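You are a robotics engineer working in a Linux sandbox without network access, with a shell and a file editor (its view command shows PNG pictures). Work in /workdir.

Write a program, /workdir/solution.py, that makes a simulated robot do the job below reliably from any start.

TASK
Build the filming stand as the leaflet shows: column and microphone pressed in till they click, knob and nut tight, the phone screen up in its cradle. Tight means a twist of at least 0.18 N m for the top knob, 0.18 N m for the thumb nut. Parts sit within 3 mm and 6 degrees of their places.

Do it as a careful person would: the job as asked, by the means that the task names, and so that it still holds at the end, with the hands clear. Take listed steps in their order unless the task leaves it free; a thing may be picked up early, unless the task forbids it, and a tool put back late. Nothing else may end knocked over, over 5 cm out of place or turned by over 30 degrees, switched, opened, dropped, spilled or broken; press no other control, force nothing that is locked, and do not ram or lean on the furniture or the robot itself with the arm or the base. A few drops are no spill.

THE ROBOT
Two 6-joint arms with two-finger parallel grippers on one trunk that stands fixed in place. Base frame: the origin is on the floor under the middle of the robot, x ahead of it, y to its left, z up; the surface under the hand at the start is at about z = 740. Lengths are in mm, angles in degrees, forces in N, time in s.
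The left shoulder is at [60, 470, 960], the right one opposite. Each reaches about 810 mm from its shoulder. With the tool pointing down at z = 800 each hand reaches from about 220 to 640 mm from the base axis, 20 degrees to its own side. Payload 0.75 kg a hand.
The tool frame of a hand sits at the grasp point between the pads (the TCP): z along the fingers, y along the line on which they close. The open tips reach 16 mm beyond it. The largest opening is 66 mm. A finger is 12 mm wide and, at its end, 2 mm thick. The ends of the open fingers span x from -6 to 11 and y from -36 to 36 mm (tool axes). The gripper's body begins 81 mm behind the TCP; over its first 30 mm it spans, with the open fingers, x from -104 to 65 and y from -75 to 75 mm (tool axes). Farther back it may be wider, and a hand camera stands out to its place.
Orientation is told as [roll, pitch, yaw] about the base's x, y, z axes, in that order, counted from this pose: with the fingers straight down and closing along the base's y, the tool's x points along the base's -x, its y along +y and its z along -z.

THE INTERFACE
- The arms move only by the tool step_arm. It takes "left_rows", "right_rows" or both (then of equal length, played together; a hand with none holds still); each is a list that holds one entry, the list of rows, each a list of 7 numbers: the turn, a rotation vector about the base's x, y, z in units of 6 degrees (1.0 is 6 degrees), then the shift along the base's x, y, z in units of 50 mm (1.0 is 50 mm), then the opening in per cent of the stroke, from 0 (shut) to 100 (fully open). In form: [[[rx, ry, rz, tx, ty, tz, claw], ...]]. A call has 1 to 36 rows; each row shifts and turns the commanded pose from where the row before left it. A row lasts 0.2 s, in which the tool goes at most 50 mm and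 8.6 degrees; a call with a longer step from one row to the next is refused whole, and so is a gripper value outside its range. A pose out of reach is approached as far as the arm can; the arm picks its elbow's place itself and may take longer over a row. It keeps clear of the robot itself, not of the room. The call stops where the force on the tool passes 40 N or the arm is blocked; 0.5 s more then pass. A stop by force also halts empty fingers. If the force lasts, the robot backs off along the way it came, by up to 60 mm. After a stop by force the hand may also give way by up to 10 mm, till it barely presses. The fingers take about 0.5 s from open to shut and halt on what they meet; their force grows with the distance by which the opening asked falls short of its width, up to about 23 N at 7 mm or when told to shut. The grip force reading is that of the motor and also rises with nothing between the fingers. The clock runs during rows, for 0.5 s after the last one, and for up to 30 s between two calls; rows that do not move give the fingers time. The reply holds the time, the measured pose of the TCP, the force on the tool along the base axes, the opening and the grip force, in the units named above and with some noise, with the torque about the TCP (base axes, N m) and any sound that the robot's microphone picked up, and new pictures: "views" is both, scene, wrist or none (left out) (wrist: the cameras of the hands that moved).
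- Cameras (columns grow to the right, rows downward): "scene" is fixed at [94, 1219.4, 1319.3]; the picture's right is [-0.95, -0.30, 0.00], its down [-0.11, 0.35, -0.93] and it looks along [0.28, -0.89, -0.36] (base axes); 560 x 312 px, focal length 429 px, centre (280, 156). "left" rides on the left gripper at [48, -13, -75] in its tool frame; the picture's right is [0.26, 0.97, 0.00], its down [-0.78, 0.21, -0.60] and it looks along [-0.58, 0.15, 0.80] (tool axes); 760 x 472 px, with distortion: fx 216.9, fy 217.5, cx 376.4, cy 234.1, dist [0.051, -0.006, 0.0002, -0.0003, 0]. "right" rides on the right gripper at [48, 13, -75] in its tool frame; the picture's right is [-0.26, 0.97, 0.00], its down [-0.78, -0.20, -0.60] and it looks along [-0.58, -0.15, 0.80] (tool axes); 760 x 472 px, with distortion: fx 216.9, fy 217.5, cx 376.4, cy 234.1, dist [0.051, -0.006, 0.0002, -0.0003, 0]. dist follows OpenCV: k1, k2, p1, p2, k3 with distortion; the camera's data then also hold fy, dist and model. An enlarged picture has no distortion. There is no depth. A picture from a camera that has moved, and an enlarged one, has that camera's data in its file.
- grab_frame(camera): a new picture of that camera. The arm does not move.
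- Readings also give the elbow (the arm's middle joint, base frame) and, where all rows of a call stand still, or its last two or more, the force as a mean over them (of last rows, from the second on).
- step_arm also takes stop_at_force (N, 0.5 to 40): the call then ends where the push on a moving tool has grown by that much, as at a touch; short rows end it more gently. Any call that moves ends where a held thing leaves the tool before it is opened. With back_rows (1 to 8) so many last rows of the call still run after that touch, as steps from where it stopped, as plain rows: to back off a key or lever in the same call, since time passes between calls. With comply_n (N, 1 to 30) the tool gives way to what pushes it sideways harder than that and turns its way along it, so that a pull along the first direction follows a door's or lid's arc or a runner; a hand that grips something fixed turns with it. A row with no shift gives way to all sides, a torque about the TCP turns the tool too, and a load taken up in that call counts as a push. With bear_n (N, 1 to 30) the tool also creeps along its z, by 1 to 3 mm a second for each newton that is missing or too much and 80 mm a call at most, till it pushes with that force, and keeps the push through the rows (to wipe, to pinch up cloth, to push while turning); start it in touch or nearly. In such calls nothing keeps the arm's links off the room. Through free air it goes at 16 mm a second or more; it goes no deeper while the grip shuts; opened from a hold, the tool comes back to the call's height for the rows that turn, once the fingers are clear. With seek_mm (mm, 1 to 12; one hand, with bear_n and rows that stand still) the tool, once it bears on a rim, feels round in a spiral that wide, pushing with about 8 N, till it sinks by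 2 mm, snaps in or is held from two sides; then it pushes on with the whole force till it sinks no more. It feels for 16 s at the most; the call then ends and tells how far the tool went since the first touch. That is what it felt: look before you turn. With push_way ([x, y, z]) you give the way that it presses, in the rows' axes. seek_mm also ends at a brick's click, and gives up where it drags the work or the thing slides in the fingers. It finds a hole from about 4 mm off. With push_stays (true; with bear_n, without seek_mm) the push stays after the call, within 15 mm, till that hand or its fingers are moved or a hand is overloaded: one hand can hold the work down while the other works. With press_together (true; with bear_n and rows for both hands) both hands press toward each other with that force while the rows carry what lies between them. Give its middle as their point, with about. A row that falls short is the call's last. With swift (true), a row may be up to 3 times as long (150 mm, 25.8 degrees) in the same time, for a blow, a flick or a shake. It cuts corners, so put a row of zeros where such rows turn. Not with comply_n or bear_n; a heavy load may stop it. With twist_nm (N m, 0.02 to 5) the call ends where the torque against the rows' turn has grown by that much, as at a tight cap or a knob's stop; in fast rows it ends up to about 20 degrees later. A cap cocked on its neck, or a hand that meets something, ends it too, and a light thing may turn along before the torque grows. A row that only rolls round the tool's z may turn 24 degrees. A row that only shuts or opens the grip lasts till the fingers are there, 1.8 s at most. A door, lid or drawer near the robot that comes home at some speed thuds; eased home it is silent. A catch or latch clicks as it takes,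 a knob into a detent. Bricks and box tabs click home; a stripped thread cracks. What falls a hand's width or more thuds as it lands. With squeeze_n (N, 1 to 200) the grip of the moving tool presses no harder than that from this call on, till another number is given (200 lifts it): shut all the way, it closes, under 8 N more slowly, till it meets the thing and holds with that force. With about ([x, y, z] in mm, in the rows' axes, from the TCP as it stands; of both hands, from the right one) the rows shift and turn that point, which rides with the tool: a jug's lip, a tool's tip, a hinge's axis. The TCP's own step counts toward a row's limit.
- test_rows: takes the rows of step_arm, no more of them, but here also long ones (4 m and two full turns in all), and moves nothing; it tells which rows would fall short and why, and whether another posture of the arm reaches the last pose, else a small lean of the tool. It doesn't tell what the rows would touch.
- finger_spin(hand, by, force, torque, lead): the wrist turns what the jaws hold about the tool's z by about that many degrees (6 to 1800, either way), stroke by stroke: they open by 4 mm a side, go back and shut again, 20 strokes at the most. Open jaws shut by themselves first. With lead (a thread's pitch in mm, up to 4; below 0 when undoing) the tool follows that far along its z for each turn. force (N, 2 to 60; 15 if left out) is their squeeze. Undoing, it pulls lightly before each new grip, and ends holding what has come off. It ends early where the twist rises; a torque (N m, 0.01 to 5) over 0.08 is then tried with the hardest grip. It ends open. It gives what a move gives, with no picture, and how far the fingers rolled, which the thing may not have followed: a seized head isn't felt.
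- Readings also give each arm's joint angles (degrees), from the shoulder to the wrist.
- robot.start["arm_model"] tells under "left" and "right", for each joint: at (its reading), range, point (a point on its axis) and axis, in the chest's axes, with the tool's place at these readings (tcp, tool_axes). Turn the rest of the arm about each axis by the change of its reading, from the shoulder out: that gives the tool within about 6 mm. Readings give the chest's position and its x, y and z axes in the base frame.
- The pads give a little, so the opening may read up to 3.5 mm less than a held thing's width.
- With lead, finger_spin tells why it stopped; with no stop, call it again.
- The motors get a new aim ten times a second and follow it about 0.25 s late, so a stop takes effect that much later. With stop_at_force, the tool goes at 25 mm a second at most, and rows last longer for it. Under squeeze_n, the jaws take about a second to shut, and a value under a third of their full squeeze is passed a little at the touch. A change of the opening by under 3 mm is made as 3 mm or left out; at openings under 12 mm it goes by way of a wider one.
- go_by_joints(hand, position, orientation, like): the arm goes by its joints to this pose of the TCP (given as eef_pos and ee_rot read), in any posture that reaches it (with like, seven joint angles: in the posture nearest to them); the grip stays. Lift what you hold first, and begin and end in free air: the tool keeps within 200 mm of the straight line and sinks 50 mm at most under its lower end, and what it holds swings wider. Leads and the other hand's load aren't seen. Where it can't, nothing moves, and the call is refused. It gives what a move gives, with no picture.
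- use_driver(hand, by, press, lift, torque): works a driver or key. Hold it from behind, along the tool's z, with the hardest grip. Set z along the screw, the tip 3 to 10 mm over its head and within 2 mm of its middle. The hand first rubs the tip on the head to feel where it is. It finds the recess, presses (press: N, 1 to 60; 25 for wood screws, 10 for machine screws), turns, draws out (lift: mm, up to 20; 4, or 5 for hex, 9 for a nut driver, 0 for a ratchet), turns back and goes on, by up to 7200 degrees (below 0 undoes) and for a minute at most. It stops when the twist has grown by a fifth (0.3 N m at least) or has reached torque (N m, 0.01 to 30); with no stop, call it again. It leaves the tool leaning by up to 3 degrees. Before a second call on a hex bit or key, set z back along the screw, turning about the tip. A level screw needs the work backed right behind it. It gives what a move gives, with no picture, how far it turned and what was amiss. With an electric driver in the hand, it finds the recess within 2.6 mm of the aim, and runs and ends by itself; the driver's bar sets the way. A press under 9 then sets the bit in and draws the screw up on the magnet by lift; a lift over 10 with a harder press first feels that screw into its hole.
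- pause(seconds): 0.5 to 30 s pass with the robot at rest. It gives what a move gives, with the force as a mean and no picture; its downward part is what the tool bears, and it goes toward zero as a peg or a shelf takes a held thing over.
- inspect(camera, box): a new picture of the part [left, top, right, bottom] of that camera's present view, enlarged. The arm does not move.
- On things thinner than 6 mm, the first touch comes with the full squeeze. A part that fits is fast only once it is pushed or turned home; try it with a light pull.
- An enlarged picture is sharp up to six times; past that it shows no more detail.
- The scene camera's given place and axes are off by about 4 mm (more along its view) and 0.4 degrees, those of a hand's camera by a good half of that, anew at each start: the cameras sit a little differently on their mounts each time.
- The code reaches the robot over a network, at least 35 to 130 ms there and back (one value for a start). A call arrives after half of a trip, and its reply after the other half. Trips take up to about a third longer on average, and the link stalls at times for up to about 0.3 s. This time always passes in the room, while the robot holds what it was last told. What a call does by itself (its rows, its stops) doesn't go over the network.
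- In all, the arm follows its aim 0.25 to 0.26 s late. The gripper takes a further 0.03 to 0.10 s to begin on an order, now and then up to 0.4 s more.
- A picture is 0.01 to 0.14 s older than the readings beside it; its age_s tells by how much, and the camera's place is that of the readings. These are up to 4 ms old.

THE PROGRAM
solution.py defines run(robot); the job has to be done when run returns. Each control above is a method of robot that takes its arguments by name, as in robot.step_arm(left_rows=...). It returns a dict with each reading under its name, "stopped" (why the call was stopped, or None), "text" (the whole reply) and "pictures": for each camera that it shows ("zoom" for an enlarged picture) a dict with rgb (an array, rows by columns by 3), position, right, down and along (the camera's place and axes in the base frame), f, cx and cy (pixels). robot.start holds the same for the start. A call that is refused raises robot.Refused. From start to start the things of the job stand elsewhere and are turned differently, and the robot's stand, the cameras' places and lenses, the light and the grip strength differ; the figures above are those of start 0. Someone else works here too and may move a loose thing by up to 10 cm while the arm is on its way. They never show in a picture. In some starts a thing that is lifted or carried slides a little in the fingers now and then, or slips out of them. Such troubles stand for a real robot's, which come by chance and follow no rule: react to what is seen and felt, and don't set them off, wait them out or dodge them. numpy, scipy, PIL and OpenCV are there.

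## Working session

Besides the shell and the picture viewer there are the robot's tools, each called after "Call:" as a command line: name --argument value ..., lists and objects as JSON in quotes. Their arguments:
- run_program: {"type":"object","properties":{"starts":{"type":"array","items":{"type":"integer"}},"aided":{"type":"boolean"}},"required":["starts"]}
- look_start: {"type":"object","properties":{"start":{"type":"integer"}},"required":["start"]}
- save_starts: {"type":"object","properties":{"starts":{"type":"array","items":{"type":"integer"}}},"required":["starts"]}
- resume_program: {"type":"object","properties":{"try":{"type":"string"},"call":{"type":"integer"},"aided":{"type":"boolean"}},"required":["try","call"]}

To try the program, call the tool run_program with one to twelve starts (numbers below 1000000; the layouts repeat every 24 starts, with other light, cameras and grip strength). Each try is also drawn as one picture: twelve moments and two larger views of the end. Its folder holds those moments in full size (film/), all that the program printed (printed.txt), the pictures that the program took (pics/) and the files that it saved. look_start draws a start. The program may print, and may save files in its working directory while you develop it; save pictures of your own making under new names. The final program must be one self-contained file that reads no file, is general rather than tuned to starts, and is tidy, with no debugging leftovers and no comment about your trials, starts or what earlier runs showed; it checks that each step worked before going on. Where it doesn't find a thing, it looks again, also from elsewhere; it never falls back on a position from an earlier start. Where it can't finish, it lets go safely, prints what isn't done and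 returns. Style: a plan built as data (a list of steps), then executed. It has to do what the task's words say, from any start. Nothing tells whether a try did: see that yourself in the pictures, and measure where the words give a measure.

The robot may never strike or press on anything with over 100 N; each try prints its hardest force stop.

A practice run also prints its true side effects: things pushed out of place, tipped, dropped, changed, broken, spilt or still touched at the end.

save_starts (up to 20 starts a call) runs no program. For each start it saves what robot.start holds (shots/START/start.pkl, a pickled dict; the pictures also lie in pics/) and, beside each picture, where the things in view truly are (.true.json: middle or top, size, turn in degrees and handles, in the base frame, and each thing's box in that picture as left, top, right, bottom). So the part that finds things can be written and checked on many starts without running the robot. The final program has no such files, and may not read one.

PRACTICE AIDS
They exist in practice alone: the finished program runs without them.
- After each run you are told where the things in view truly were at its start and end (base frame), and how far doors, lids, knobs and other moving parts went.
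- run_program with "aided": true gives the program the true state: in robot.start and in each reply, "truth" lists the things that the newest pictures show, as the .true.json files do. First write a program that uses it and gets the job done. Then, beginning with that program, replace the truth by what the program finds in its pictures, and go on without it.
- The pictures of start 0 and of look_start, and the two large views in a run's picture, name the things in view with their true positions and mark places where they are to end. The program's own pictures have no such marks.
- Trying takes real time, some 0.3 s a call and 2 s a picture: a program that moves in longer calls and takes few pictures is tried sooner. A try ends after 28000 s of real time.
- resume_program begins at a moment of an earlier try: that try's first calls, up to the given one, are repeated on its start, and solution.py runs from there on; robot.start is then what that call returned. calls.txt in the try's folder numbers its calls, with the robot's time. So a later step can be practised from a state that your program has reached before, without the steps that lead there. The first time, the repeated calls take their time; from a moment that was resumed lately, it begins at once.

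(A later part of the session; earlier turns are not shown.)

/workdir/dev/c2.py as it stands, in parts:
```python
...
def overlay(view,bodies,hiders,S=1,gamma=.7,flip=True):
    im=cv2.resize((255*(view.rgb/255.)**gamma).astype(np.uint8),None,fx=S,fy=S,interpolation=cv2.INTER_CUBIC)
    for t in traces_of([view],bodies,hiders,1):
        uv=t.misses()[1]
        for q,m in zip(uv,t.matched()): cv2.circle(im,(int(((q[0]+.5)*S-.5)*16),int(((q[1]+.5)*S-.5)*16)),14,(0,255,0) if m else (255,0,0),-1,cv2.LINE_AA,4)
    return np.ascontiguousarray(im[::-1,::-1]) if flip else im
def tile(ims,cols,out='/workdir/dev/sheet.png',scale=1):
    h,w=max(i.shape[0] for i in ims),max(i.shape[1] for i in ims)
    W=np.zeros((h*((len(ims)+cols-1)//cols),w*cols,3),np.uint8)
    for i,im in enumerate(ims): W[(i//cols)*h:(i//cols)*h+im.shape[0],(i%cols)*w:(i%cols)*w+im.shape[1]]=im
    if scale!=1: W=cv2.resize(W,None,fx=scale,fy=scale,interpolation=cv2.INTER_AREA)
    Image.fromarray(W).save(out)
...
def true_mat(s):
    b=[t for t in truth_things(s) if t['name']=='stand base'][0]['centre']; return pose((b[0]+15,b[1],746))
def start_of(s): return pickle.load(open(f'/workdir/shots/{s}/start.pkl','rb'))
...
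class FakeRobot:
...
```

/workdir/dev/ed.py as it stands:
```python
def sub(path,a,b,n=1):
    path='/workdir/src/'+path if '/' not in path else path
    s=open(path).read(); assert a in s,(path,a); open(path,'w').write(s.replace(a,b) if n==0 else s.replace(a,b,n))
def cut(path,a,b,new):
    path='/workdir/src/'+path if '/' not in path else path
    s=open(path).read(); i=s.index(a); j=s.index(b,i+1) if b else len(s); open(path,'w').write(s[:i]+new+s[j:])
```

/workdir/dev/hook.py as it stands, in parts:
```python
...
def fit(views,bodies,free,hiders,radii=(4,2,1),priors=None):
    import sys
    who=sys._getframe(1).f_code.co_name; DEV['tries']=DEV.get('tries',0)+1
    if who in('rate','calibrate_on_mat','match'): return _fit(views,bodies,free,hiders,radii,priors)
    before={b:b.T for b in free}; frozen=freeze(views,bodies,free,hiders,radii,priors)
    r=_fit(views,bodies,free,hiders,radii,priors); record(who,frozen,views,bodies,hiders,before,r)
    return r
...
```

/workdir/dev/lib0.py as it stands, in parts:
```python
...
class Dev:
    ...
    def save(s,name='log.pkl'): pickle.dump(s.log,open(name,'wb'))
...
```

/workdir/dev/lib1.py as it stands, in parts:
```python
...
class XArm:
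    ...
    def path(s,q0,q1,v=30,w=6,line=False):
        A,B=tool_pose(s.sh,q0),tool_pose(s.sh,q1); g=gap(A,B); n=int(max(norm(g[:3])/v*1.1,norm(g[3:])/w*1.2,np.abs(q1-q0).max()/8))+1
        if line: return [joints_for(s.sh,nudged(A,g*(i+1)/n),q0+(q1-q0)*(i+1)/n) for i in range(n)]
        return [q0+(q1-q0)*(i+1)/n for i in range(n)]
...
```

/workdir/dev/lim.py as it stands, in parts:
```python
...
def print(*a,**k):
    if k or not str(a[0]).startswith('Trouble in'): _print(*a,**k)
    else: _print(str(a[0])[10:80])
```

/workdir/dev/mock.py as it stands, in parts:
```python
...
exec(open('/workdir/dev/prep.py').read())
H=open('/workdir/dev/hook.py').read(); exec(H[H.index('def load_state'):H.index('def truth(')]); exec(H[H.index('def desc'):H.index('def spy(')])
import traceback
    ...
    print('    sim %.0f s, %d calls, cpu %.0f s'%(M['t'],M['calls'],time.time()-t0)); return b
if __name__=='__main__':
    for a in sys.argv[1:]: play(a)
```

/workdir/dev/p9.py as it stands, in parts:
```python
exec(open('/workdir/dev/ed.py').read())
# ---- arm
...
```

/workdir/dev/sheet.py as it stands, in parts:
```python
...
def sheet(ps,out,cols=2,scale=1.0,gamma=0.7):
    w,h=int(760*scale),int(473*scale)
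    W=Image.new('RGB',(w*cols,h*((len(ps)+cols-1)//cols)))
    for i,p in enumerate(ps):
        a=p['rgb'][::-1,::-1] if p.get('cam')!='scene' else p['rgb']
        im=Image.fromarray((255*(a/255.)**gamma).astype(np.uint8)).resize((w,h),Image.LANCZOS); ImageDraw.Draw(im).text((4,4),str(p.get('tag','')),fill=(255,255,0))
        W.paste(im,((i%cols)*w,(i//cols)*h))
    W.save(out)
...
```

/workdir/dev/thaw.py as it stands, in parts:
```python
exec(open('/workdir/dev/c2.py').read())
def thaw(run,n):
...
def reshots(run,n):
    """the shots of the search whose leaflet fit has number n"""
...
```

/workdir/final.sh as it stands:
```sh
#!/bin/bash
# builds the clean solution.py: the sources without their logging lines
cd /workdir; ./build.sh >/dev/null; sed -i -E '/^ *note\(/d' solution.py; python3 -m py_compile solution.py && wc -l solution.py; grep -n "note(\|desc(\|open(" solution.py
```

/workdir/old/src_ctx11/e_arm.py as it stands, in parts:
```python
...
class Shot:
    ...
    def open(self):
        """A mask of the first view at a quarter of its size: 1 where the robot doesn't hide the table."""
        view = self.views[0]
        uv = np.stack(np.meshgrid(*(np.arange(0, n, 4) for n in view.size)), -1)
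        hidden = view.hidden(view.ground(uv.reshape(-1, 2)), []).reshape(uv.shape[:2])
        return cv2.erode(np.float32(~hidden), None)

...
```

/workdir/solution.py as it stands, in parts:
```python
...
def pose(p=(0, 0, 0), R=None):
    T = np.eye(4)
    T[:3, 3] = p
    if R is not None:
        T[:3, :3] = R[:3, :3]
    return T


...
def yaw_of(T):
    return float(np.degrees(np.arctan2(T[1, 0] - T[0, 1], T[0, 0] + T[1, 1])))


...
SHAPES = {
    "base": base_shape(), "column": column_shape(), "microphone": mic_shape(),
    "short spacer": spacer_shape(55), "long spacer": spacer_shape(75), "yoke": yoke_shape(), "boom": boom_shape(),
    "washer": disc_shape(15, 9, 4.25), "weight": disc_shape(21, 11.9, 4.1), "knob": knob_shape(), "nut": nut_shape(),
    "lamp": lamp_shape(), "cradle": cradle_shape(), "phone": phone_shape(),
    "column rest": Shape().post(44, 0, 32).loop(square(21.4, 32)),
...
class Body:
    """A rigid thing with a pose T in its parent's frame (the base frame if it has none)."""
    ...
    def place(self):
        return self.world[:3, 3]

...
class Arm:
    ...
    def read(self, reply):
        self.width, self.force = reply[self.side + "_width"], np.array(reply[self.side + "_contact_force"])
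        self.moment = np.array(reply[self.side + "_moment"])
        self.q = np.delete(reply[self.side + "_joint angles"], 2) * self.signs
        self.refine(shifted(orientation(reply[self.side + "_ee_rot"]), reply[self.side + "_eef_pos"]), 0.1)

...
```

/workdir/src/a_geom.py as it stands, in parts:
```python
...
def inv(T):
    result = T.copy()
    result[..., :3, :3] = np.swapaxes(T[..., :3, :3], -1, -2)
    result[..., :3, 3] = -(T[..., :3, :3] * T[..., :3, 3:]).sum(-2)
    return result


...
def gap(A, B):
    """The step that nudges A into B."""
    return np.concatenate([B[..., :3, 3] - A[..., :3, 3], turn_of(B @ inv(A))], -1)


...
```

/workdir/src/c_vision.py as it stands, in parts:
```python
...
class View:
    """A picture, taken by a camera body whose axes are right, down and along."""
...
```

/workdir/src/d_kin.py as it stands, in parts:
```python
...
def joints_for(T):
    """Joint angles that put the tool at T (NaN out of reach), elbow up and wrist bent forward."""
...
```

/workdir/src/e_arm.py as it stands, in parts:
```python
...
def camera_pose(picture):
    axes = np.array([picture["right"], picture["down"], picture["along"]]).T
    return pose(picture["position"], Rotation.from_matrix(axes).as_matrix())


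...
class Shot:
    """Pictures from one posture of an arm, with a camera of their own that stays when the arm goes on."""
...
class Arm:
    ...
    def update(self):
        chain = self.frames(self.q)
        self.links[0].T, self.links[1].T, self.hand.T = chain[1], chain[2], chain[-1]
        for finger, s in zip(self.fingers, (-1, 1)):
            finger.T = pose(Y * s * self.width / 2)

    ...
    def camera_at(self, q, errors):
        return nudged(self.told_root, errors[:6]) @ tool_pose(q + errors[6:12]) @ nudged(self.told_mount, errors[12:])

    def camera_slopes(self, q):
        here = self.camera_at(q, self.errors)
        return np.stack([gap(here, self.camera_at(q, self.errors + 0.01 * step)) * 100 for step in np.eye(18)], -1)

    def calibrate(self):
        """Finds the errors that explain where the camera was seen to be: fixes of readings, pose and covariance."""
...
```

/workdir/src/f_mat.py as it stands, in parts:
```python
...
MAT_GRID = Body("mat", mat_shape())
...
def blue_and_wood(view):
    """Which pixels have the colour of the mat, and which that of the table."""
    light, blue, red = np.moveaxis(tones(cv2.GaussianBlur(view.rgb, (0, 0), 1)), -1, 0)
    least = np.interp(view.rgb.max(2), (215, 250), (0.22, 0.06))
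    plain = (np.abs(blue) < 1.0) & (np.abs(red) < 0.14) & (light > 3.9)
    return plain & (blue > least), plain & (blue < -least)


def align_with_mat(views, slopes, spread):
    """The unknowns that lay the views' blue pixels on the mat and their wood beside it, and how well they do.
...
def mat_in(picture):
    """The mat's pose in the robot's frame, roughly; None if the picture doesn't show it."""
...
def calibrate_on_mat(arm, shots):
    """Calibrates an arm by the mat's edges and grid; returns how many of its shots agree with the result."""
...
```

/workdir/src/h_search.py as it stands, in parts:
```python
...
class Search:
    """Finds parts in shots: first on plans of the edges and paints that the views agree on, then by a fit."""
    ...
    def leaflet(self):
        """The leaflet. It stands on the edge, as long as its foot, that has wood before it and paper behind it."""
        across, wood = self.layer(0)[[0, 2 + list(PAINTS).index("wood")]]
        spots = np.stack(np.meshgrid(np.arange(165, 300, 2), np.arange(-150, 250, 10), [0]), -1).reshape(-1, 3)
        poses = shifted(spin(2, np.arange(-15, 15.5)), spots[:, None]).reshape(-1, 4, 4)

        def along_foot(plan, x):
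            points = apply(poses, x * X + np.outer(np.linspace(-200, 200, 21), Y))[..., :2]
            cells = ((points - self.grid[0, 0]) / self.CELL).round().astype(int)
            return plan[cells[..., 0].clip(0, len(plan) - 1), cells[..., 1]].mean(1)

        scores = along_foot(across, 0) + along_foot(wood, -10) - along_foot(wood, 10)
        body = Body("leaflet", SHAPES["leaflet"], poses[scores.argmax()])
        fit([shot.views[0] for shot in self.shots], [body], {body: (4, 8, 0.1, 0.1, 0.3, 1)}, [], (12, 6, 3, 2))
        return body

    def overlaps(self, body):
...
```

```bash
cd /workdir && python3 - <<'E'
exec(open('/workdir/dev/ed.py').read())
sub('h_search.py','''        body = Body("leaflet", SHAPES["leaflet"], poses[scores.argmax()])
        fit([shot.views[0] for shot in self.shots], [body], {body: (4, 8, 0.1, 0.1, 0.3, 1)}, [], (12, 6, 3, 2))
        return body
''','''        bodies = [Body("leaflet", SHAPES["leaflet"], poses[scores.argmax()] @ pose(y * Y)) for y in range(-32, 33, 8)]
        views, doubt = [shot.views[0] for shot in self.shots], (4, 8, 0.1, 0.1, 0.3, 1)
        return max(bodies, key=lambda body: fit(views, [body], {body: doubt}, [], (12, 6, 3, 2))[body])
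''',1)
sub('/workdir/dev/hook.py',"if who in('rate','calibrate_on_mat','match')","if who in('rate','calibrate_on_mat','match','<lambda>')")
E
cat > dev/x49.py <<'E'
exec(open('/workdir/dev/thaw.py').read())
for run in ('037_start348','037_start353','037_start341','038_start374','038_start361'):
    s=Search(reshots(run,1),[]); t=time.time(); b=s.leaflet(); print(run,b.place.round(),round(yaw_of(b.T)),'%.1fs'%(time.time()-t))
E
OMP_NUM_THREADS=1 python3 dev/x49.py; ./final.sh; awk 'length>120' solution.py; cp solution.py old/final_039.py; rm -rf runs/036_*/pics
```

```text
037_start348 [251. -38.   0.] -14 2.6s
037_start353 [234. -90.   0.] 0 2.5s
037_start341 [248.  40.   0.] -11 2.5s
038_start374 [212. -32.  -0.] -3 2.5s
038_start361 [228. 101.  -0.] 2 2.6s
2693 solution.py
```

Call:
run_program --starts '[399,400,401,402,403,404,405]'

```text
start 399: the program ran to its end; ended at 2270 s after 1136 calls; force stops 0; side effects: none; picture: runs/039_start399/film.png
truly, at the start (base frame, mm): short spacer middle [442.0, 254.0, 773.0], turned 125.0 degrees; long spacer middle [371.0, 187.0, 783.0], turned -78.0 degrees; lamp yoke middle [589.0, 273.0, 754.0], turned -87.0 degrees; spot lamp middle [655.0, -283.0, 769.0], turned -4.0 degrees; spot lamp middle [592.0, -284.0, 769.0], turned 153.0 degrees; camera boom middle [503.0, 305.0, 774.0], turned 0.0 degrees; thick washer middle [367.0, -258.0, 750.0], turned -76.0 degrees; counterweight middle [633.0, -197.0, 752.0], turned -95.0 degrees; counterweight middle [526.0, -221.0, 752.0], turned -176.0 degrees; phone cradle middle [394.0, 360.0, 753.0], turned -120.0 degrees; phone middle [425.0, -145.0, 762.0], turned -90.0 degrees; square column middle [470.0, -326.0, 756.0], turned -112.0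 degrees; top knob middle [390.0, -326.0, 758.0], turned 144.0 degrees; thumb nut middle [368.0, -123.0, 754.0], turned 75.0 degrees; microphone middle [465.0, -262.0, 756.0], turned 180.0 degrees; stand base middle [500.0, 55.0, 767.0], turned -90.0 degrees
truly, at the end (base frame, mm): long spacer middle [556.0, 53.0, 903.0], turned -90.0 degrees; lamp yoke middle [527.0, 53.0, 857.0], turned -90.0 degrees; spot lamp middle [503.0, -43.0, 864.0], turned 104.0 degrees; spot lamp middle [502.0, 148.0, 864.0], turned -71.0 degrees; camera boom middle [536.0, 53.0, 968.0], turned -90.0 degrees; thick washer middle [556.0, 53.0, 960.0], turned 7.0 degrees; counterweight middle [611.0, 53.0, 974.0], turned -84.0 degrees; counterweight middle [611.0, 53.0, 962.0], turned 134.0 degrees; phone cradle middle [466.0, 54.0, 964.0], turned 89.0 degrees; phone middle [466.0, 54.0, 969.0], turned -92.0 degrees; top knob middle [556.0, 53.0, 977.0], turned 125.0 degrees; thumb nut middle [611.0, 53.0, 988.0], turned 41.0 degrees; microphone middle [556.0, -9.0, 799.0], turned -159.0 degrees
Trouble in 'fit lamp': the lamp is not where it was

start 400: the program ran to its end; ended at 2010 s after 1159 calls; force stops 0; side effects: none; picture: runs/039_start400/film.png
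truly, at the start (base frame, mm): short spacer middle [365.0, 155.0, 773.0], turned -90.0 degrees; long spacer middle [321.0, 81.0, 783.0], turned -117.0 degrees; lamp yoke middle [576.0, 221.0, 754.0], turned 99.0 degrees; spot lamp middle [535.0, -313.0, 769.0], turned -111.0 degrees; spot lamp middle [565.0, -375.0, 769.0], turned -90.0 degrees; camera boom middle [453.0, 205.0, 774.0], turned 0.0 degrees; thick washer middle [429.0, -390.0, 750.0], turned -104.0 degrees; counterweight middle [475.0, -200.0, 752.0], turned -90.0 degrees; counterweight middle [611.0, -192.0, 752.0], turned 164.0 degrees; phone cradle middle [365.0, 270.0, 753.0], turned -90.0 degrees; phone middle [375.0, -245.0, 762.0], turned -90.0 degrees; square column middle [533.0, -257.0, 759.0], turned 162.0 degrees; top knob middle [497.0, -432.0, 758.0], turned -54.0 degrees; thumb nut middle [550.0, -421.0, 754.0], turned 175.0 degrees; microphone middle [342.0, -393.0, 756.0], turned -127.0 degrees; stand base middle [450.0, -45.0, 767.0], turned -90.0 degrees
truly, at the end (base frame, mm): short spacer middle [505.0, -41.0, 822.0], turned -87.0 degrees; long spacer middle [505.0, -42.0, 903.0], turned -88.0 degrees; lamp yoke middle [476.0, -42.0, 857.0], turned -89.0 degrees; spot lamp middle [450.0, 53.0, 864.0], turned 155.0 degrees; spot lamp middle [454.0, -139.0, 864.0], turned 112.0 degrees; camera boom middle [485.0, -42.0, 968.0], turned -88.0 degrees; thick washer middle [505.0, -41.0, 961.0], turned -4.0 degrees; counterweight middle [560.0, -40.0, 962.0], turned -169.0 degrees; counterweight middle [560.0, -40.0, 974.0], turned -133.0 degrees; phone cradle middle [415.0, -44.0, 964.0], turned -89.0 degrees; phone middle [414.0, -45.0, 969.0], turned -89.0 degrees; square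 column middle [505.0, -42.0, 869.0], turned -89.0 degrees; top knob middle [505.0, -42.0, 977.0], turned -170.0 degrees; thumb nut middle [560.0, -40.0, 988.0], turned 82.0 degrees; microphone middle [505.0, -103.0, 799.0], turned -89.0 degrees
Trouble in 'fit weight': the fingers don't get round the weight

start 401: the program ran to its end; ended at 102 s after 55 calls; force stops 0; side effects: none; picture: runs/039_start401/film.png
truly, at the start (base frame, mm): short spacer middle [662.0, 191.0, 755.0], turned 152.0 degrees; long spacer middle [433.0, 404.0, 783.0], turned 23.0 degrees; lamp yoke middle [587.0, 401.0, 754.0], turned 91.0 degrees; spot lamp middle [394.0, -240.0, 769.0], turned 177.0 degrees; spot lamp middle [565.0, -258.0, 769.0], turned 114.0 degrees; camera boom middle [462.0, 270.0, 774.0], turned 1.0 degrees; thick washer middle [593.0, -327.0, 750.0], turned 75.0 degrees; counterweight middle [538.0, -176.0, 752.0], turned -167.0 degrees; counterweight middle [475.0, -175.0, 752.0], turned -90.0 degrees; phone cradle middle [318.0, 441.0, 753.0], turned -85.0 degrees; phone middle [375.0, -145.0, 762.0], turned -90.0 degrees; square column middle [565.0, -110.0, 859.0], turned -90.0 degrees; top knob middle [450.0, -326.0, 758.0], turned -124.0 degrees; thumb nut middle [517.0, -328.0, 754.0], turned 84.0 degrees; microphone middle [612.0, -182.0, 753.0], turned 4.0 degrees; stand base middle [450.0, 55.0, 767.0], turned -90.0 degrees
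truly, at the end (base frame, mm): short spacer middle [662.0, 191.0, 755.0], turned 152.0 degrees; long spacer middle [433.0, 404.0, 783.0], turned 23.0 degrees; lamp yoke middle [587.0, 401.0, 754.0], turned 91.0 degrees; spot lamp middle [394.0, -240.0, 769.0], turned 177.0 degrees; spot lamp middle [565.0, -258.0, 769.0], turned 114.0 degrees; camera boom middle [462.0, 270.0, 774.0], turned 1.0 degrees; counterweight middle [538.0, -176.0, 752.0], turned -167.0 degrees; counterweight middle [475.0, -175.0, 752.0], turned -90.0 degrees; phone cradle middle [318.0, 441.0, 753.0], turned -85.0 degrees; phone middle [375.0, -145.0, 762.0], turned -90.0 degrees; square column middle [565.0, -110.0, 859.0], turned -90.0 degrees; top knob middle [450.0, -326.0, 758.0], turned -124.0 degrees; thumb nut middle [517.0, -328.0, 754.0], turned 84.0 degrees; microphone middle [612.0, -182.0, 753.0], turned 4.0 degrees
Giving up: the right camera doesn't show the mat clearly. Not done: fit column, press column, fit microphone, press microphone, fit short spacer, fit yoke, fit long spacer, fit boom, fit washer, fit knob, tighten knob, fit lamp, fit lamp, fit weight, fit weight, fit nut, tighten nut, fit cradle, fit phone

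start 402: the program ran to its end; ended at 2414 s after 1226 calls; force stops 0; side effects: none; picture: runs/039_start402/film.png
truly, at the start (base frame, mm): short spacer middle [491.0, 121.0, 773.0], turned 171.0 degrees; long spacer middle [485.0, 28.0, 783.0], turned -42.0 degrees; lamp yoke middle [648.0, 167.0, 754.0], turned -90.0 degrees; spot lamp middle [579.0, -457.0, 769.0], turned -76.0 degrees; spot lamp middle [705.0, -366.0, 769.0], turned 2.0 degrees; camera boom middle [553.0, 155.0, 774.0], turned 0.0 degrees; thick washer middle [564.0, -367.0, 750.0], turned -118.0 degrees; counterweight middle [643.0, -365.0, 752.0], turned 5.0 degrees; counterweight middle [673.0, -449.0, 752.0], turned -71.0 degrees; phone cradle middle [444.0, 213.0, 753.0], turned 1.0 degrees; phone middle [474.0, -296.0, 762.0], turned -91.0 degrees; square column middle [515.0, -305.0, 775.0], turned 179.0 degrees; top knob middle [444.0, -486.0, 758.0], turned -134.0 degrees; thumb nut middle [548.0, -252.0, 754.0], turned 101.0 degrees; microphone middle [524.0, -453.0, 756.0], turned -75.0 degrees; stand base middle [550.0, -95.0, 767.0], turned -90.0 degrees
truly, at the end (base frame, mm): short spacer middle [604.0, -93.0, 822.0], turned 0.0 degrees; long spacer middle [604.0, -93.0, 903.0], turned -91.0 degrees; lamp yoke middle [575.0, -93.0, 857.0], turned -91.0 degrees; spot lamp middle [552.0, 4.0, 864.0], turned -44.0 degrees; spot lamp middle [549.0, -188.0, 864.0], turned 58.0 degrees; camera boom middle [584.0, -93.0, 968.0], turned -91.0 degrees; thick washer middle [604.0, -94.0, 961.0], turned -85.0 degrees; counterweight middle [660.0, -94.0, 974.0], turned -37.0 degrees; counterweight middle [659.0, -94.0, 962.0], turned -35.0 degrees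; phone cradle middle [515.0, -91.0, 964.0], turned 89.0 degrees; phone middle [515.0, -91.0, 969.0], turned -91.0 degrees; square column middle [604.0, -93.0, 869.0], turned 1.0 degrees; top knob middle [604.0, -93.0, 977.0], turned 92.0 degrees; thumb nut middle [659.0, -94.0, 988.0], turned -12.0 degrees; microphone middle [604.0, -155.0, 799.0], turned -119.0 degrees
Trouble in 'fit lamp': the lamp is not where it was

start 403: the program ran to its end; ended at 2028 s after 1133 calls; force stops 0; side effects: none; picture: runs/039_start403/film.png
truly, at the start (base frame, mm): short spacer middle [625.0, 86.0, 773.0], turned 97.0 degrees; long spacer middle [409.0, 177.0, 783.0], turned 13.0 degrees; lamp yoke middle [598.0, 267.0, 754.0], turned -90.0 degrees; spot lamp middle [615.0, -245.0, 769.0], turned -90.0 degrees; spot lamp middle [613.0, -337.0, 769.0], turned 20.0 degrees; camera boom middle [503.0, 255.0, 774.0], turned 0.0 degrees; thick washer middle [558.0, -274.0, 750.0], turned -27.0 degrees; counterweight middle [517.0, -148.0, 752.0], turned -33.0 degrees; counterweight middle [503.0, -216.0, 752.0], turned -87.0 degrees; phone cradle middle [402.0, 352.0, 753.0], turned 72.0 degrees; phone middle [425.0, -195.0, 762.0], turned -90.0 degrees; square column middle [387.0, -293.0, 756.0], turned 172.0 degrees; top knob middle [476.0, -359.0, 758.0], turned -104.0 degrees; thumb nut middle [463.0, -283.0, 754.0], turned -19.0 degrees; microphone middle [388.0, -352.0, 756.0], turned -113.0 degrees; stand base middle [500.0, 5.0, 767.0], turned -90.0 degrees
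truly, at the end (base frame, mm): short spacer middle [556.0, 6.0, 822.0], turned 180.0 degrees; long spacer middle [556.0, 6.0, 903.0], turned -1.0 degrees; lamp yoke middle [527.0, 6.0, 857.0], turned -90.0 degrees; spot lamp middle [503.0, 102.0, 864.0], turned 32.0 degrees; spot lamp middle [503.0, -89.0, 864.0], turned 17.0 degrees; camera boom middle [536.0, 6.0, 968.0], turned -91.0 degrees; thick washer middle [556.0, 7.0, 960.0], turned 32.0 degrees; counterweight middle [612.0, 6.0, 974.0], turned -97.0 degrees; counterweight middle [612.0, 6.0, 962.0], turned -140.0 degrees; phone cradle middle [466.0, 7.0, 964.0], turned -92.0 degrees; phone middle [466.0, 7.0, 969.0], turned -92.0 degrees; square column middle [556.0, 6.0, 869.0], turned -178.0 degrees; top knob middle [556.0, 6.0, 977.0], turned 66.0 degrees; thumb nut middle [611.0, 6.0, 988.0], turned -124.0 degrees; microphone middle [557.0, -56.0, 799.0], turned -100.0 degrees

start 404: the program ran to its end; ended at 1907 s after 1068 calls; force stops 0; side effects: none; picture: runs/039_start404/film.png
truly, at the start (base frame, mm): short spacer middle [330.0, -46.0, 773.0], turned 158.0 degrees; long spacer middle [332.0, 146.0, 783.0], turned -157.0 degrees; lamp yoke middle [621.0, 363.0, 754.0], turned 164.0 degrees; spot lamp middle [451.0, -178.0, 769.0], turned 52.0 degrees; spot lamp middle [532.0, -256.0, 769.0], turned -114.0 degrees; camera boom middle [453.0, 305.0, 774.0], turned 0.0 degrees; thick washer middle [606.0, -262.0, 750.0], turned -45.0 degrees; counterweight middle [449.0, -93.0, 752.0], turned 178.0 degrees; counterweight middle [602.0, -328.0, 752.0], turned -14.0 degrees; phone cradle middle [352.0, 321.0, 753.0], turned 63.0 degrees; phone middle [375.0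, -145.0, 762.0], turned -90.0 degrees; square column middle [548.0, -187.0, 758.0], turned 21.0 degrees; top knob middle [411.0, -318.0, 758.0], turned 1.0 degrees; thumb nut middle [337.0, -240.0, 754.0], turned 33.0 degrees; microphone middle [417.0, -261.0, 756.0], turned -32.0 degrees; stand base middle [450.0, 55.0, 767.0], turned -90.0 degrees
truly, at the end (base frame, mm): long spacer middle [507.0, 54.0, 903.0], turned -180.0 degrees; lamp yoke middle [478.0, 53.0, 857.0], turned -90.0 degrees; spot lamp middle [452.0, 149.0, 864.0], turned -78.0 degrees; spot lamp middle [454.0, -42.0, 864.0], turned -118.0 degrees; camera boom middle [487.0, 54.0, 968.0], turned -90.0 degrees; counterweight middle [561.0, 53.0, 974.0], turned 99.0 degrees; counterweight middle [562.0, 53.0, 962.0], turned -34.0 degrees; phone cradle middle [417.0, 54.0, 964.0], turned -90.0 degrees; phone middle [417.0, 54.0, 969.0], turned -90.0 degrees; top knob middle [507.0, 54.0, 977.0], turned -145.0 degrees; thumb nut middle [562.0, 53.0, 988.0], turned 86.0 degrees

start 405: the program ran to its end; ended at 1997 s after 1161 calls; force stops 0; side effects: none; picture: runs/039_start405/film.png
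truly, at the start (base frame, mm): short spacer middle [295.0, 91.0, 773.0], turned -141.0 degrees; long spacer middle [523.0, -60.0, 783.0], turned 75.0 degrees; lamp yoke middle [508.0, 208.0, 754.0], turned -85.0 degrees; spot lamp middle [367.0, -482.0, 769.0], turned -75.0 degrees; spot lamp middle [394.0, -348.0, 769.0], turned 90.0 degrees; camera boom middle [403.0, 155.0, 774.0], turned 0.0 degrees; thick washer middle [273.0, -399.0, 750.0], turned -70.0 degrees; counterweight middle [496.0, -484.0, 752.0], turned -9.0 degrees; counterweight middle [408.0, -287.0, 752.0], turned 51.0 degrees; phone cradle middle [307.0, 229.0, 753.0], turned -108.0 degrees; phone middle [325.0, -295.0, 762.0], turned -90.0 degrees; square column middle [515.0, -363.0, 759.0], turned -132.0 degrees; top knob middle [425.0, -457.0, 758.0], turned -90.0 degrees; thumb nut middle [284.0, -489.0, 754.0], turned -19.0 degrees; microphone middle [413.0, -403.0, 756.0], turned 152.0 degrees; stand base middle [400.0, -95.0, 767.0], turned -90.0 degrees
truly, at the end (base frame, mm): short spacer middle [455.0, -95.0, 822.0], turned 180.0 degrees; long spacer middle [455.0, -95.0, 903.0], turned 90.0 degrees; lamp yoke middle [426.0, -95.0, 857.0], turned -90.0 degrees; spot lamp middle [402.0, 1.0, 864.0], turned -68.0 degrees; spot lamp middle [400.0, -190.0, 864.0], turned -70.0 degrees; camera boom middle [435.0, -95.0, 968.0], turned -92.0 degrees; thick washer middle [455.0, -95.0, 961.0], turned 179.0 degrees; counterweight middle [509.0, -96.0, 962.0], turned -131.0 degrees; counterweight middle [510.0, -96.0, 974.0], turned -115.0 degrees; phone cradle middle [365.0, -92.0, 964.0], turned -92.0 degrees; phone middle [364.0, -92.0, 969.0], turned -92.0 degrees; square column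 middle [455.0, -95.0, 869.0], turned -89.0 degrees; top knob middle [455.0, -95.0, 977.0], turned 143.0 degrees; thumb nut middle [510.0, -97.0, 988.0], turned -135.0 degrees; microphone middle [455.0, -157.0, 799.0], turned -65.0 degrees
Trouble in 'fit boom': the left arm was stopped (stopped in row 7 (left hand): the held thing left the tool; the commanded pose is now the measured one)
Trouble in 'fit cradle': the left arm was stopped (stopped in row 7 (left hand): the held thing left the tool; the commanded pose is now the measured one)
```

```bash
cd /workdir; ls runs/039_start401/pics | grep png | tr '\n' ' '; cat runs/039_start401/calls.txt | cut -c1-110 | head -30; python3 - <<'E'
from PIL import Image
import glob
fs=sorted(glob.glob('/workdir/runs/039_start401/pics/*_scene.png'))+sorted(glob.glob('/workdir/runs/039_start401/pics/*_right.png'))[:11]
S=Image.new('RGB',(4*400,3*250))
for i,f in enumerate(fs[:12]): S.paste(Image.open(f).convert('RGB').resize((400,250)),(i%4*400,i//4*250))
S.save('/workdir/dev/sheet.png')
E
```

```text
000_left.png 000_right.png 000_scene.png 003_right.png 004_zoom.png 007_right.png 008_zoom.png 010_right.png 011_zoom.png 014_right.png 015_zoom.png 018_right.png 019_zoom.png 023_right.png 024_zoom.png 026_right.png 027_zoom.png 030_right.png 031_zoom.png 034_right.png 035_zoom.png 038_right.png 039_zoom.png 043_right.png 044_zoom.png 047_right.png 048_zoom.png 050_right.png 051_zoom.png 054_right.png 055_zoom.png 057_right.png 059_zoom.png 1 0.9 s go_by_joints
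2 3.0 s step_arm
3 3.1 s grab_frame
4 3.2 s inspect
5 6.7 s step_arm
6 6.8 s grab_frame
7 6.9 s inspect
8 10.6 s step_arm
9 10.7 s grab_frame
10 10.8 s inspect
11 17.7 s step_arm
12 17.8 s grab_frame
13 17.9 s inspect
14 22.8 s step_arm
15 22.9 s grab_frame
16 23.0 s inspect
17 26.9 s step_arm
18 32.5 s step_arm
19 32.6 s grab_frame
20 32.7 s inspect
21 37.1 s step_arm
22 37.2 s grab_frame
23 37.4 s inspect
24 41.0 s step_arm
25 41.1 s grab_frame
26 41.3 s inspect
27 48.3 s step_arm
28 48.4 s grab_frame
29 48.6 s inspect
30 54.0 s step_arm
```

View /workdir/dev/sheet.png

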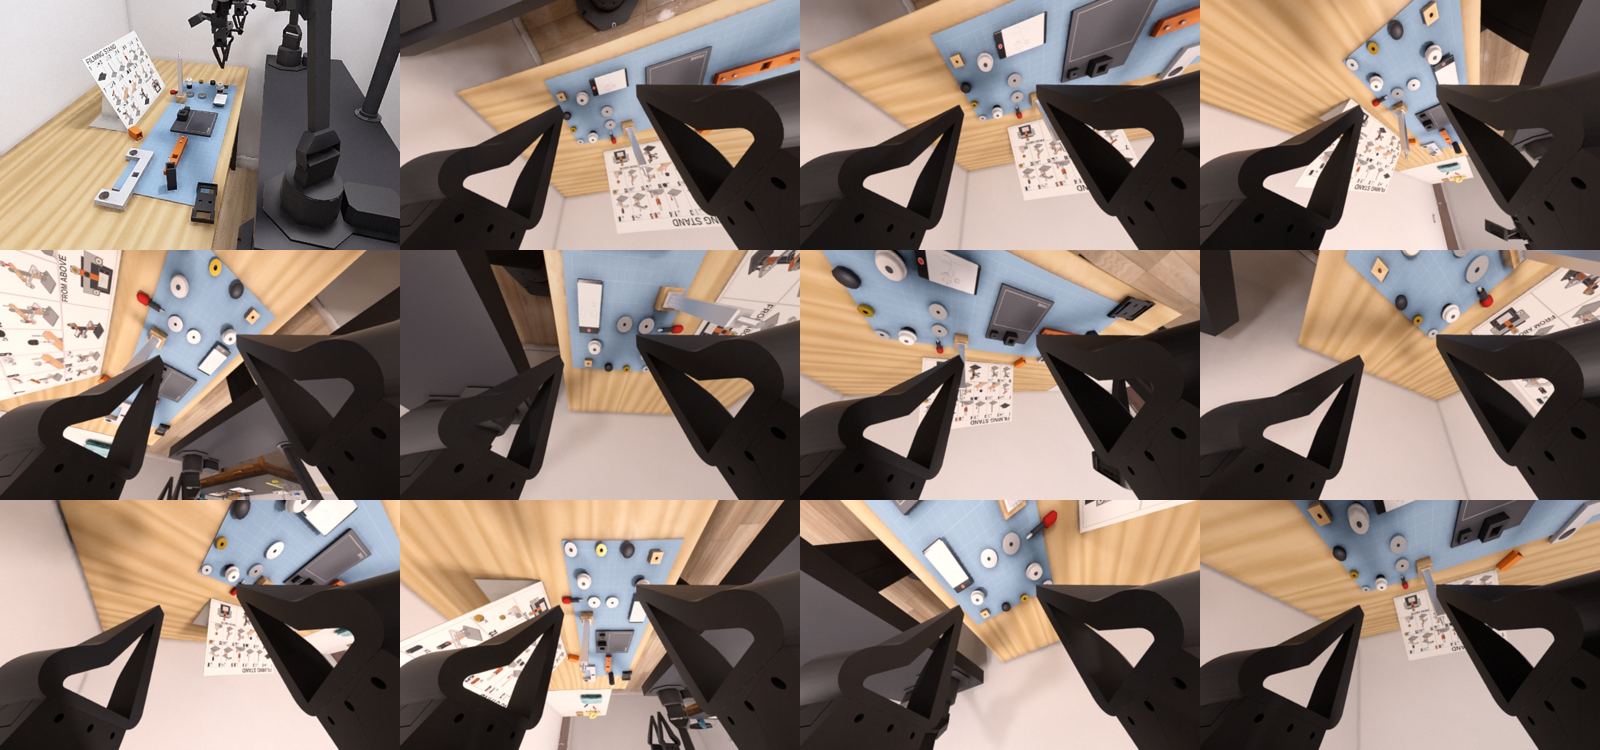

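Call:
save_starts --starts '[401]'

```text
shots/401: start.pkl, pics/000_scene.true.json, pics/000_right.true.json, pics/000_left.true.json
```

```bash
cd /workdir && cat > dev/x51.py <<'E'
exec(open('/workdir/dev/c2.py').read())
def load(f):
    j=json.load(open(f[:-4]+'.json')); j['rgb']=np.array(Image.open(f).convert('RGB')); return j
def replay(run,start,side='right',first=0,n=5):
    arms=[]; r=FakeRobot(start); [Arm(r,s,arms) for s in('right','left')]
    mat=mat_in(start['pictures']['scene']); arm=arms[side=='left']
    for a in arms: a.told_root=inv(mat)@a.shoulder; a.calibrate()
    fs=sorted(glob.glob(f'/workdir/runs/{run}/pics/*_{side}.png'),key=lambda f:int(os.path.basename(f).split('_')[0]))[1:]; zs=sorted(glob.glob(f'/workdir/runs/{run}/pics/*_zoom.png'),key=lambda f:int(os.path.basename(f).split('_')[0]))
    shots=[]
    for f in fs[first:first+n]:
        k=int(os.path.basename(f).split('_')[0]); z=[z for z in zs if int(os.path.basename(z).split('_')[0])>k][0]; p=load(f)
        arm.q=joints_for(inv(arm.shoulder)@camera_pose(p)@inv(arm.told_mount)); arm.update(); views=[View(p,arm.camera),View(load(z),arm.camera)]
        shots.append(Shot(arm,views))
    return mat,arm,shots
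if __name__=='__main__':
    start=start_of(401); mat,arm,shots=replay('039_start401',start); print('mat',mat[:3,3],yaw_of(mat),'true',true_mat(401)[:3,3])
    ims=[]
    for s in shots[:3]:
        b,w=blue_and_wood(s.views[0]); im=s.views[0].rgb.copy(); im[b]=(0,0,255); im[w]=(255,128,0); ims.append(im)
    x,sh=align_with_mat([s.views[0] for s in shots],[arm.camera_slopes(s.q) for s in shots],np.diag(arm.DOUBT**2)); print(x.round(1),sh)
    print(calibrate_on_mat(arm,shots),arm.errors.round(1))
    for s in shots: print(fit(s.views,[MAT_GRID],{},[],(1,)).values(),gap(arm.camera_at(s.q,arm.errors),s.camera.T).round(1))
    ims+=[overlay(s.views[0],[MAT_GRID],[],flip=False) for s in shots[:3]]
    tile(ims,3,scale=.7)
E
OMP_NUM_THREADS=1 python3 dev/x51.py
```

```text
mat [471.69  44.39 746.  ] 0.3081825863742989 true [465.  55. 746.]
[-152.4   34.5    8.2    2.3   -3.5   -4.4   -1.1   -3.9   -1.7   -1.5   -2.4   -5.1    7.    -3.6   -2.1    0.6    0.9    0.1] 0.8757687576875769
2 [-12.3   7.2   4.5  -1.3   1.1  -1.7  -0.4  -1.6   0.4   1.   -0.8  -0.7 -12.3   3.    0.8  -0.2   1.   -0.1]
dict_values([(0.06981687377370831, 427)]) [-13.6  -0.  -12.1  -1.2  -3.1   1. ]
dict_values([(0.12401918047079337, 569)]) [-0.2  1.6  1.1 -0.3  0.  -0.1]
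dict_values([(0.090300280838194, 418)]) [24.6  8.2 -4.7 -0.4  1.4  2. ]
dict_values([(0.3974957034127179, 1619)]) [ 0.5 -1.1  0.3  0.2  0.1  0.1]
dict_values([(0.05011198208286674, 358)]) [-12.4 -13.4 -16.2   0.4  -3.1   1. ]
```

View /workdir/dev/sheet.png

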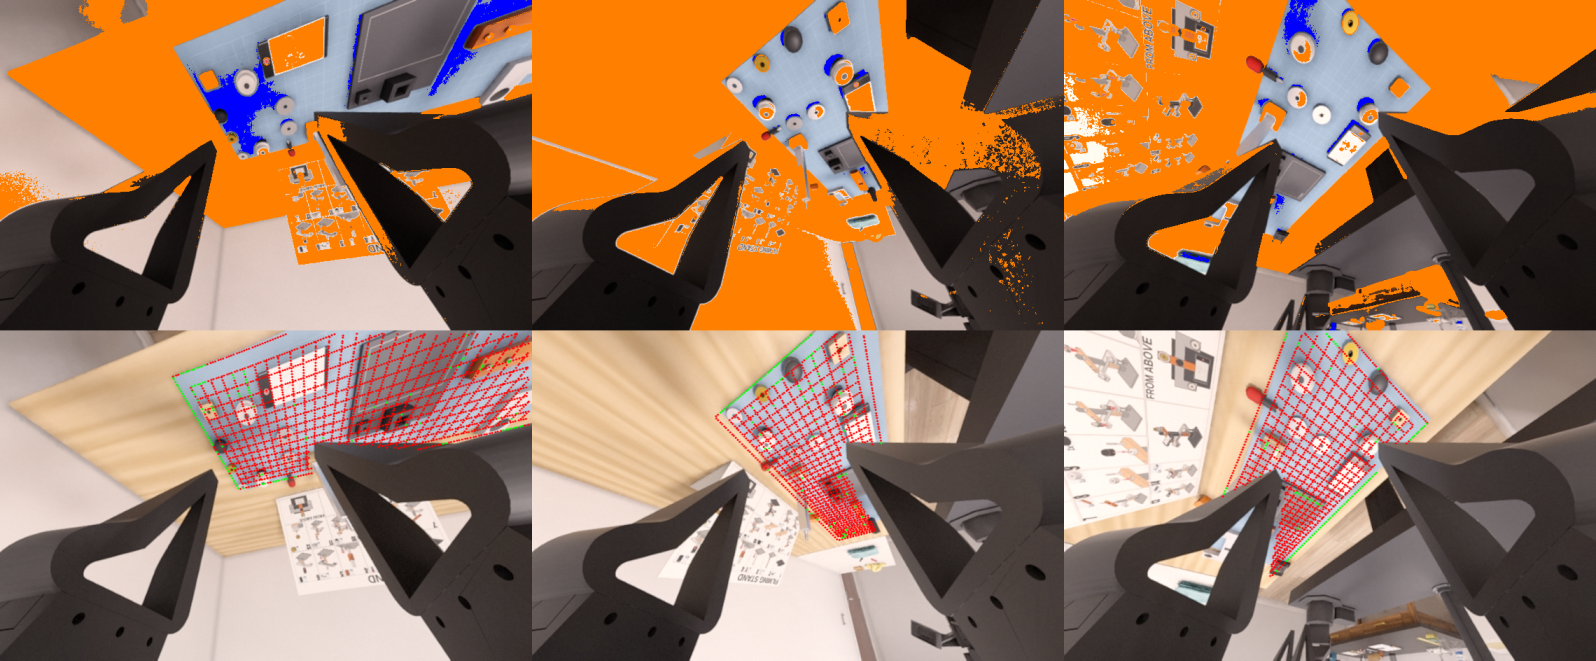

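```bash
cd /workdir && cat src/f_mat.py && cat dev/x51.py
```

```text
# ---------------------------------------------------------------------------
# Finding the mat, which gives the world its frame and the arms their calibration
# ---------------------------------------------------------------------------
MAT_GRID = Body("mat", mat_shape())


def tones(rgb):
    """Brightness, blueness and redness, as logarithms."""
    r, g, b = np.moveaxis(np.log(np.asarray(rgb, np.float32) + 12), -1, 0)
    return np.stack([(r + g + b) / 3, b - r, (r + b) / 2 - g], -1)


def blue_and_wood(view):
    """Which pixels have the colour of the mat, and which that of the table."""
    light, blue, red = np.moveaxis(tones(cv2.GaussianBlur(view.rgb, (0, 0), 1)), -1, 0)
    least = np.interp(view.rgb.max(2), (215, 250), (0.22, 0.06))
    plain = (np.abs(blue) < 1.0) & (np.abs(red) < 0.14) & (light > 3.9)
    return plain & (blue > least), plain & (blue < -least)


def align_with_mat(views, slopes, spread):
    """The unknowns that lay the views' blue pixels on the mat and their wood beside it, and how well they do.

    slopes: for each view, how its camera moves with the unknowns; spread: their covariance."""
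    sights, factor = [], np.linalg.cholesky(spread)
    for view, slope in zip(views, slopes):
        uv = np.stack(np.meshgrid(*(np.arange(2, n, 6) for n in view.size)), -1).reshape(-1, 2)
        blue, wood = (mask[uv[:, 1], uv[:, 0]] for mask in blue_and_wood(view))
        keep = (np.abs(view.ground(uv)[:, :2]) < MAT_HALF + 120).all(1) & (blue | wood)
        sights.append((view.camera.place, view.rays(uv)[keep], blue[keep], slope @ factor))

    def chances(x, softness):
        result = []
        for eye, rays, blue, slope in sights:
            step = slope @ x
            turned, eye = rays @ turn(step[3:]).T, eye + step[:3]
            beyond = np.abs(eye[:2] - turned[:, :2] * (eye[2] / np.minimum(turned[:, 2:], -0.02))) - MAT_HALF
            result.append(0.5 + np.where(blue, -0.47, 0.47) * np.tanh(np.maximum(*beyond.T) / softness))
        return np.concatenate(result)

    x = np.zeros(len(spread))
    for softness in (20, 7, 3):
        x = minimize(lambda x: x @ x / 2 - 0.2 * np.log(chances(x, softness)).sum(), x, method="BFGS",
                     options={"gtol": 0.1, "maxiter": 30}).x
    blue = np.concatenate([sight[2] for sight in sights])
    return factor @ x, float((chances(x, 3)[blue] > 0.5).sum() / (blue.sum() + 30))


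def mat_in(picture):
    """The mat's pose in the robot's frame, roughly; None if the picture doesn't show it."""
    view = View(picture, Body("camera", None, camera_pose(picture)))
    grid = np.stack(np.meshgrid(np.arange(150, 900, 5), np.arange(-800, 800, 5), [MAT_HEIGHT]), -1)[:, :, 0]
    uv = view.project(grid)
    blue = view.sample(blue_and_wood(view)[0].astype(np.float32), uv)
    score = cv2.blur(np.where(view.inside(uv), blue - 0.1, 0), (60, 160), borderType=cv2.BORDER_CONSTANT)
    mat = pose(grid[np.unravel_index(score.argmax(), score.shape)])
    view.camera.T = inv(mat) @ camera_pose(picture)
    lever = np.vstack([np.radians(np.cross(Z, view.camera.place))[:, None], Z[:, None]])
    step, share = align_with_mat([view], [np.eye(6)], np.diag([30, 40, 2, 0.15, 0.15, 0.15]) ** 2 + 9 * lever @ lever.T)
    seen = camera_pose(picture) @ inv(nudged(view.camera.T, step))
    return pose((*seen[:2, 3], MAT_HEIGHT), spin(2, yaw_of(seen))) if share > 0.4 else None


def calibrate_on_mat(arm, shots):
    """Calibrates an arm by the mat's edges and grid; returns how many of its shots agree with the result."""
    for shot in shots:
        shot.camera.T = arm.camera_at(shot.q, arm.errors)
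    arm.errors = arm.errors + align_with_mat([shot.views[0] for shot in shots],
                                             [arm.camera_slopes(shot.q) for shot in shots], np.diag(arm.DOUBT ** 2))[0]
    for radii in ((8, 5, 3, 2, 1), (4, 2, 1)):
        arm.fixes = []
        for shot in shots:
            shot.camera.T = arm.camera_at(shot.q, arm.errors)
            share = fit(shot.views, [MAT_GRID], {shot.camera: [5] * 3 + [1] * 3}, [], radii)[MAT_GRID][0]
            if share > 0.1:
                arm.fixes.append((shot.q, shot.camera.T, 4 * shot.camera.doubt))
        arm.calibrate()
    return sum(norm(gap(arm.camera_at(q, arm.errors), T)[:3]) < 2 for q, T, _ in arm.fixes)
exec(open('/workdir/dev/c2.py').read())
def load(f):
    j=json.load(open(f[:-4]+'.json')); j['rgb']=np.array(Image.open(f).convert('RGB')); return j
def replay(run,start,side='right',first=0,n=5):
    arms=[]; r=FakeRobot(start); [Arm(r,s,arms) for s in('right','left')]
    mat=mat_in(start['pictures']['scene']); arm=arms[side=='left']
    for a in arms: a.told_root=inv(mat)@a.shoulder; a.calibrate()
    fs=sorted(glob.glob(f'/workdir/runs/{run}/pics/*_{side}.png'),key=lambda f:int(os.path.basename(f).split('_')[0]))[1:]; zs=sorted(glob.glob(f'/workdir/runs/{run}/pics/*_zoom.png'),key=lambda f:int(os.path.basename(f).split('_')[0]))
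    shots=[]
    for f in fs[first:first+n]:
        k=int(os.path.basename(f).split('_')[0]); z=[z for z in zs if int(os.path.basename(z).split('_')[0])>k][0]; p=load(f)
        arm.q=joints_for(inv(arm.shoulder)@camera_pose(p)@inv(arm.told_mount)); arm.update(); views=[View(p,arm.camera),View(load(z),arm.camera)]
        shots.append(Shot(arm,views))
    return mat,arm,shots
if __name__=='__main__':
    start=start_of(401); mat,arm,shots=replay('039_start401',start); print('mat',mat[:3,3],yaw_of(mat),'true',true_mat(401)[:3,3])
    ims=[]
    for s in shots[:3]:
        b,w=blue_and_wood(s.views[0]); im=s.views[0].rgb.copy(); im[b]=(0,0,255); im[w]=(255,128,0); ims.append(im)
    x,sh=align_with_mat([s.views[0] for s in shots],[arm.camera_slopes(s.q) for s in shots],np.diag(arm.DOUBT**2)); print(x.round(1),sh)
    print(calibrate_on_mat(arm,shots),arm.errors.round(1))
    for s in shots: print(fit(s.views,[MAT_GRID],{},[],(1,)).values(),gap(arm.camera_at(s.q,arm.errors),s.camera.T).round(1))
    ims+=[overlay(s.views[0],[MAT_GRID],[],flip=False) for s in shots[:3]]
    tile(ims,3,scale=.7)
```

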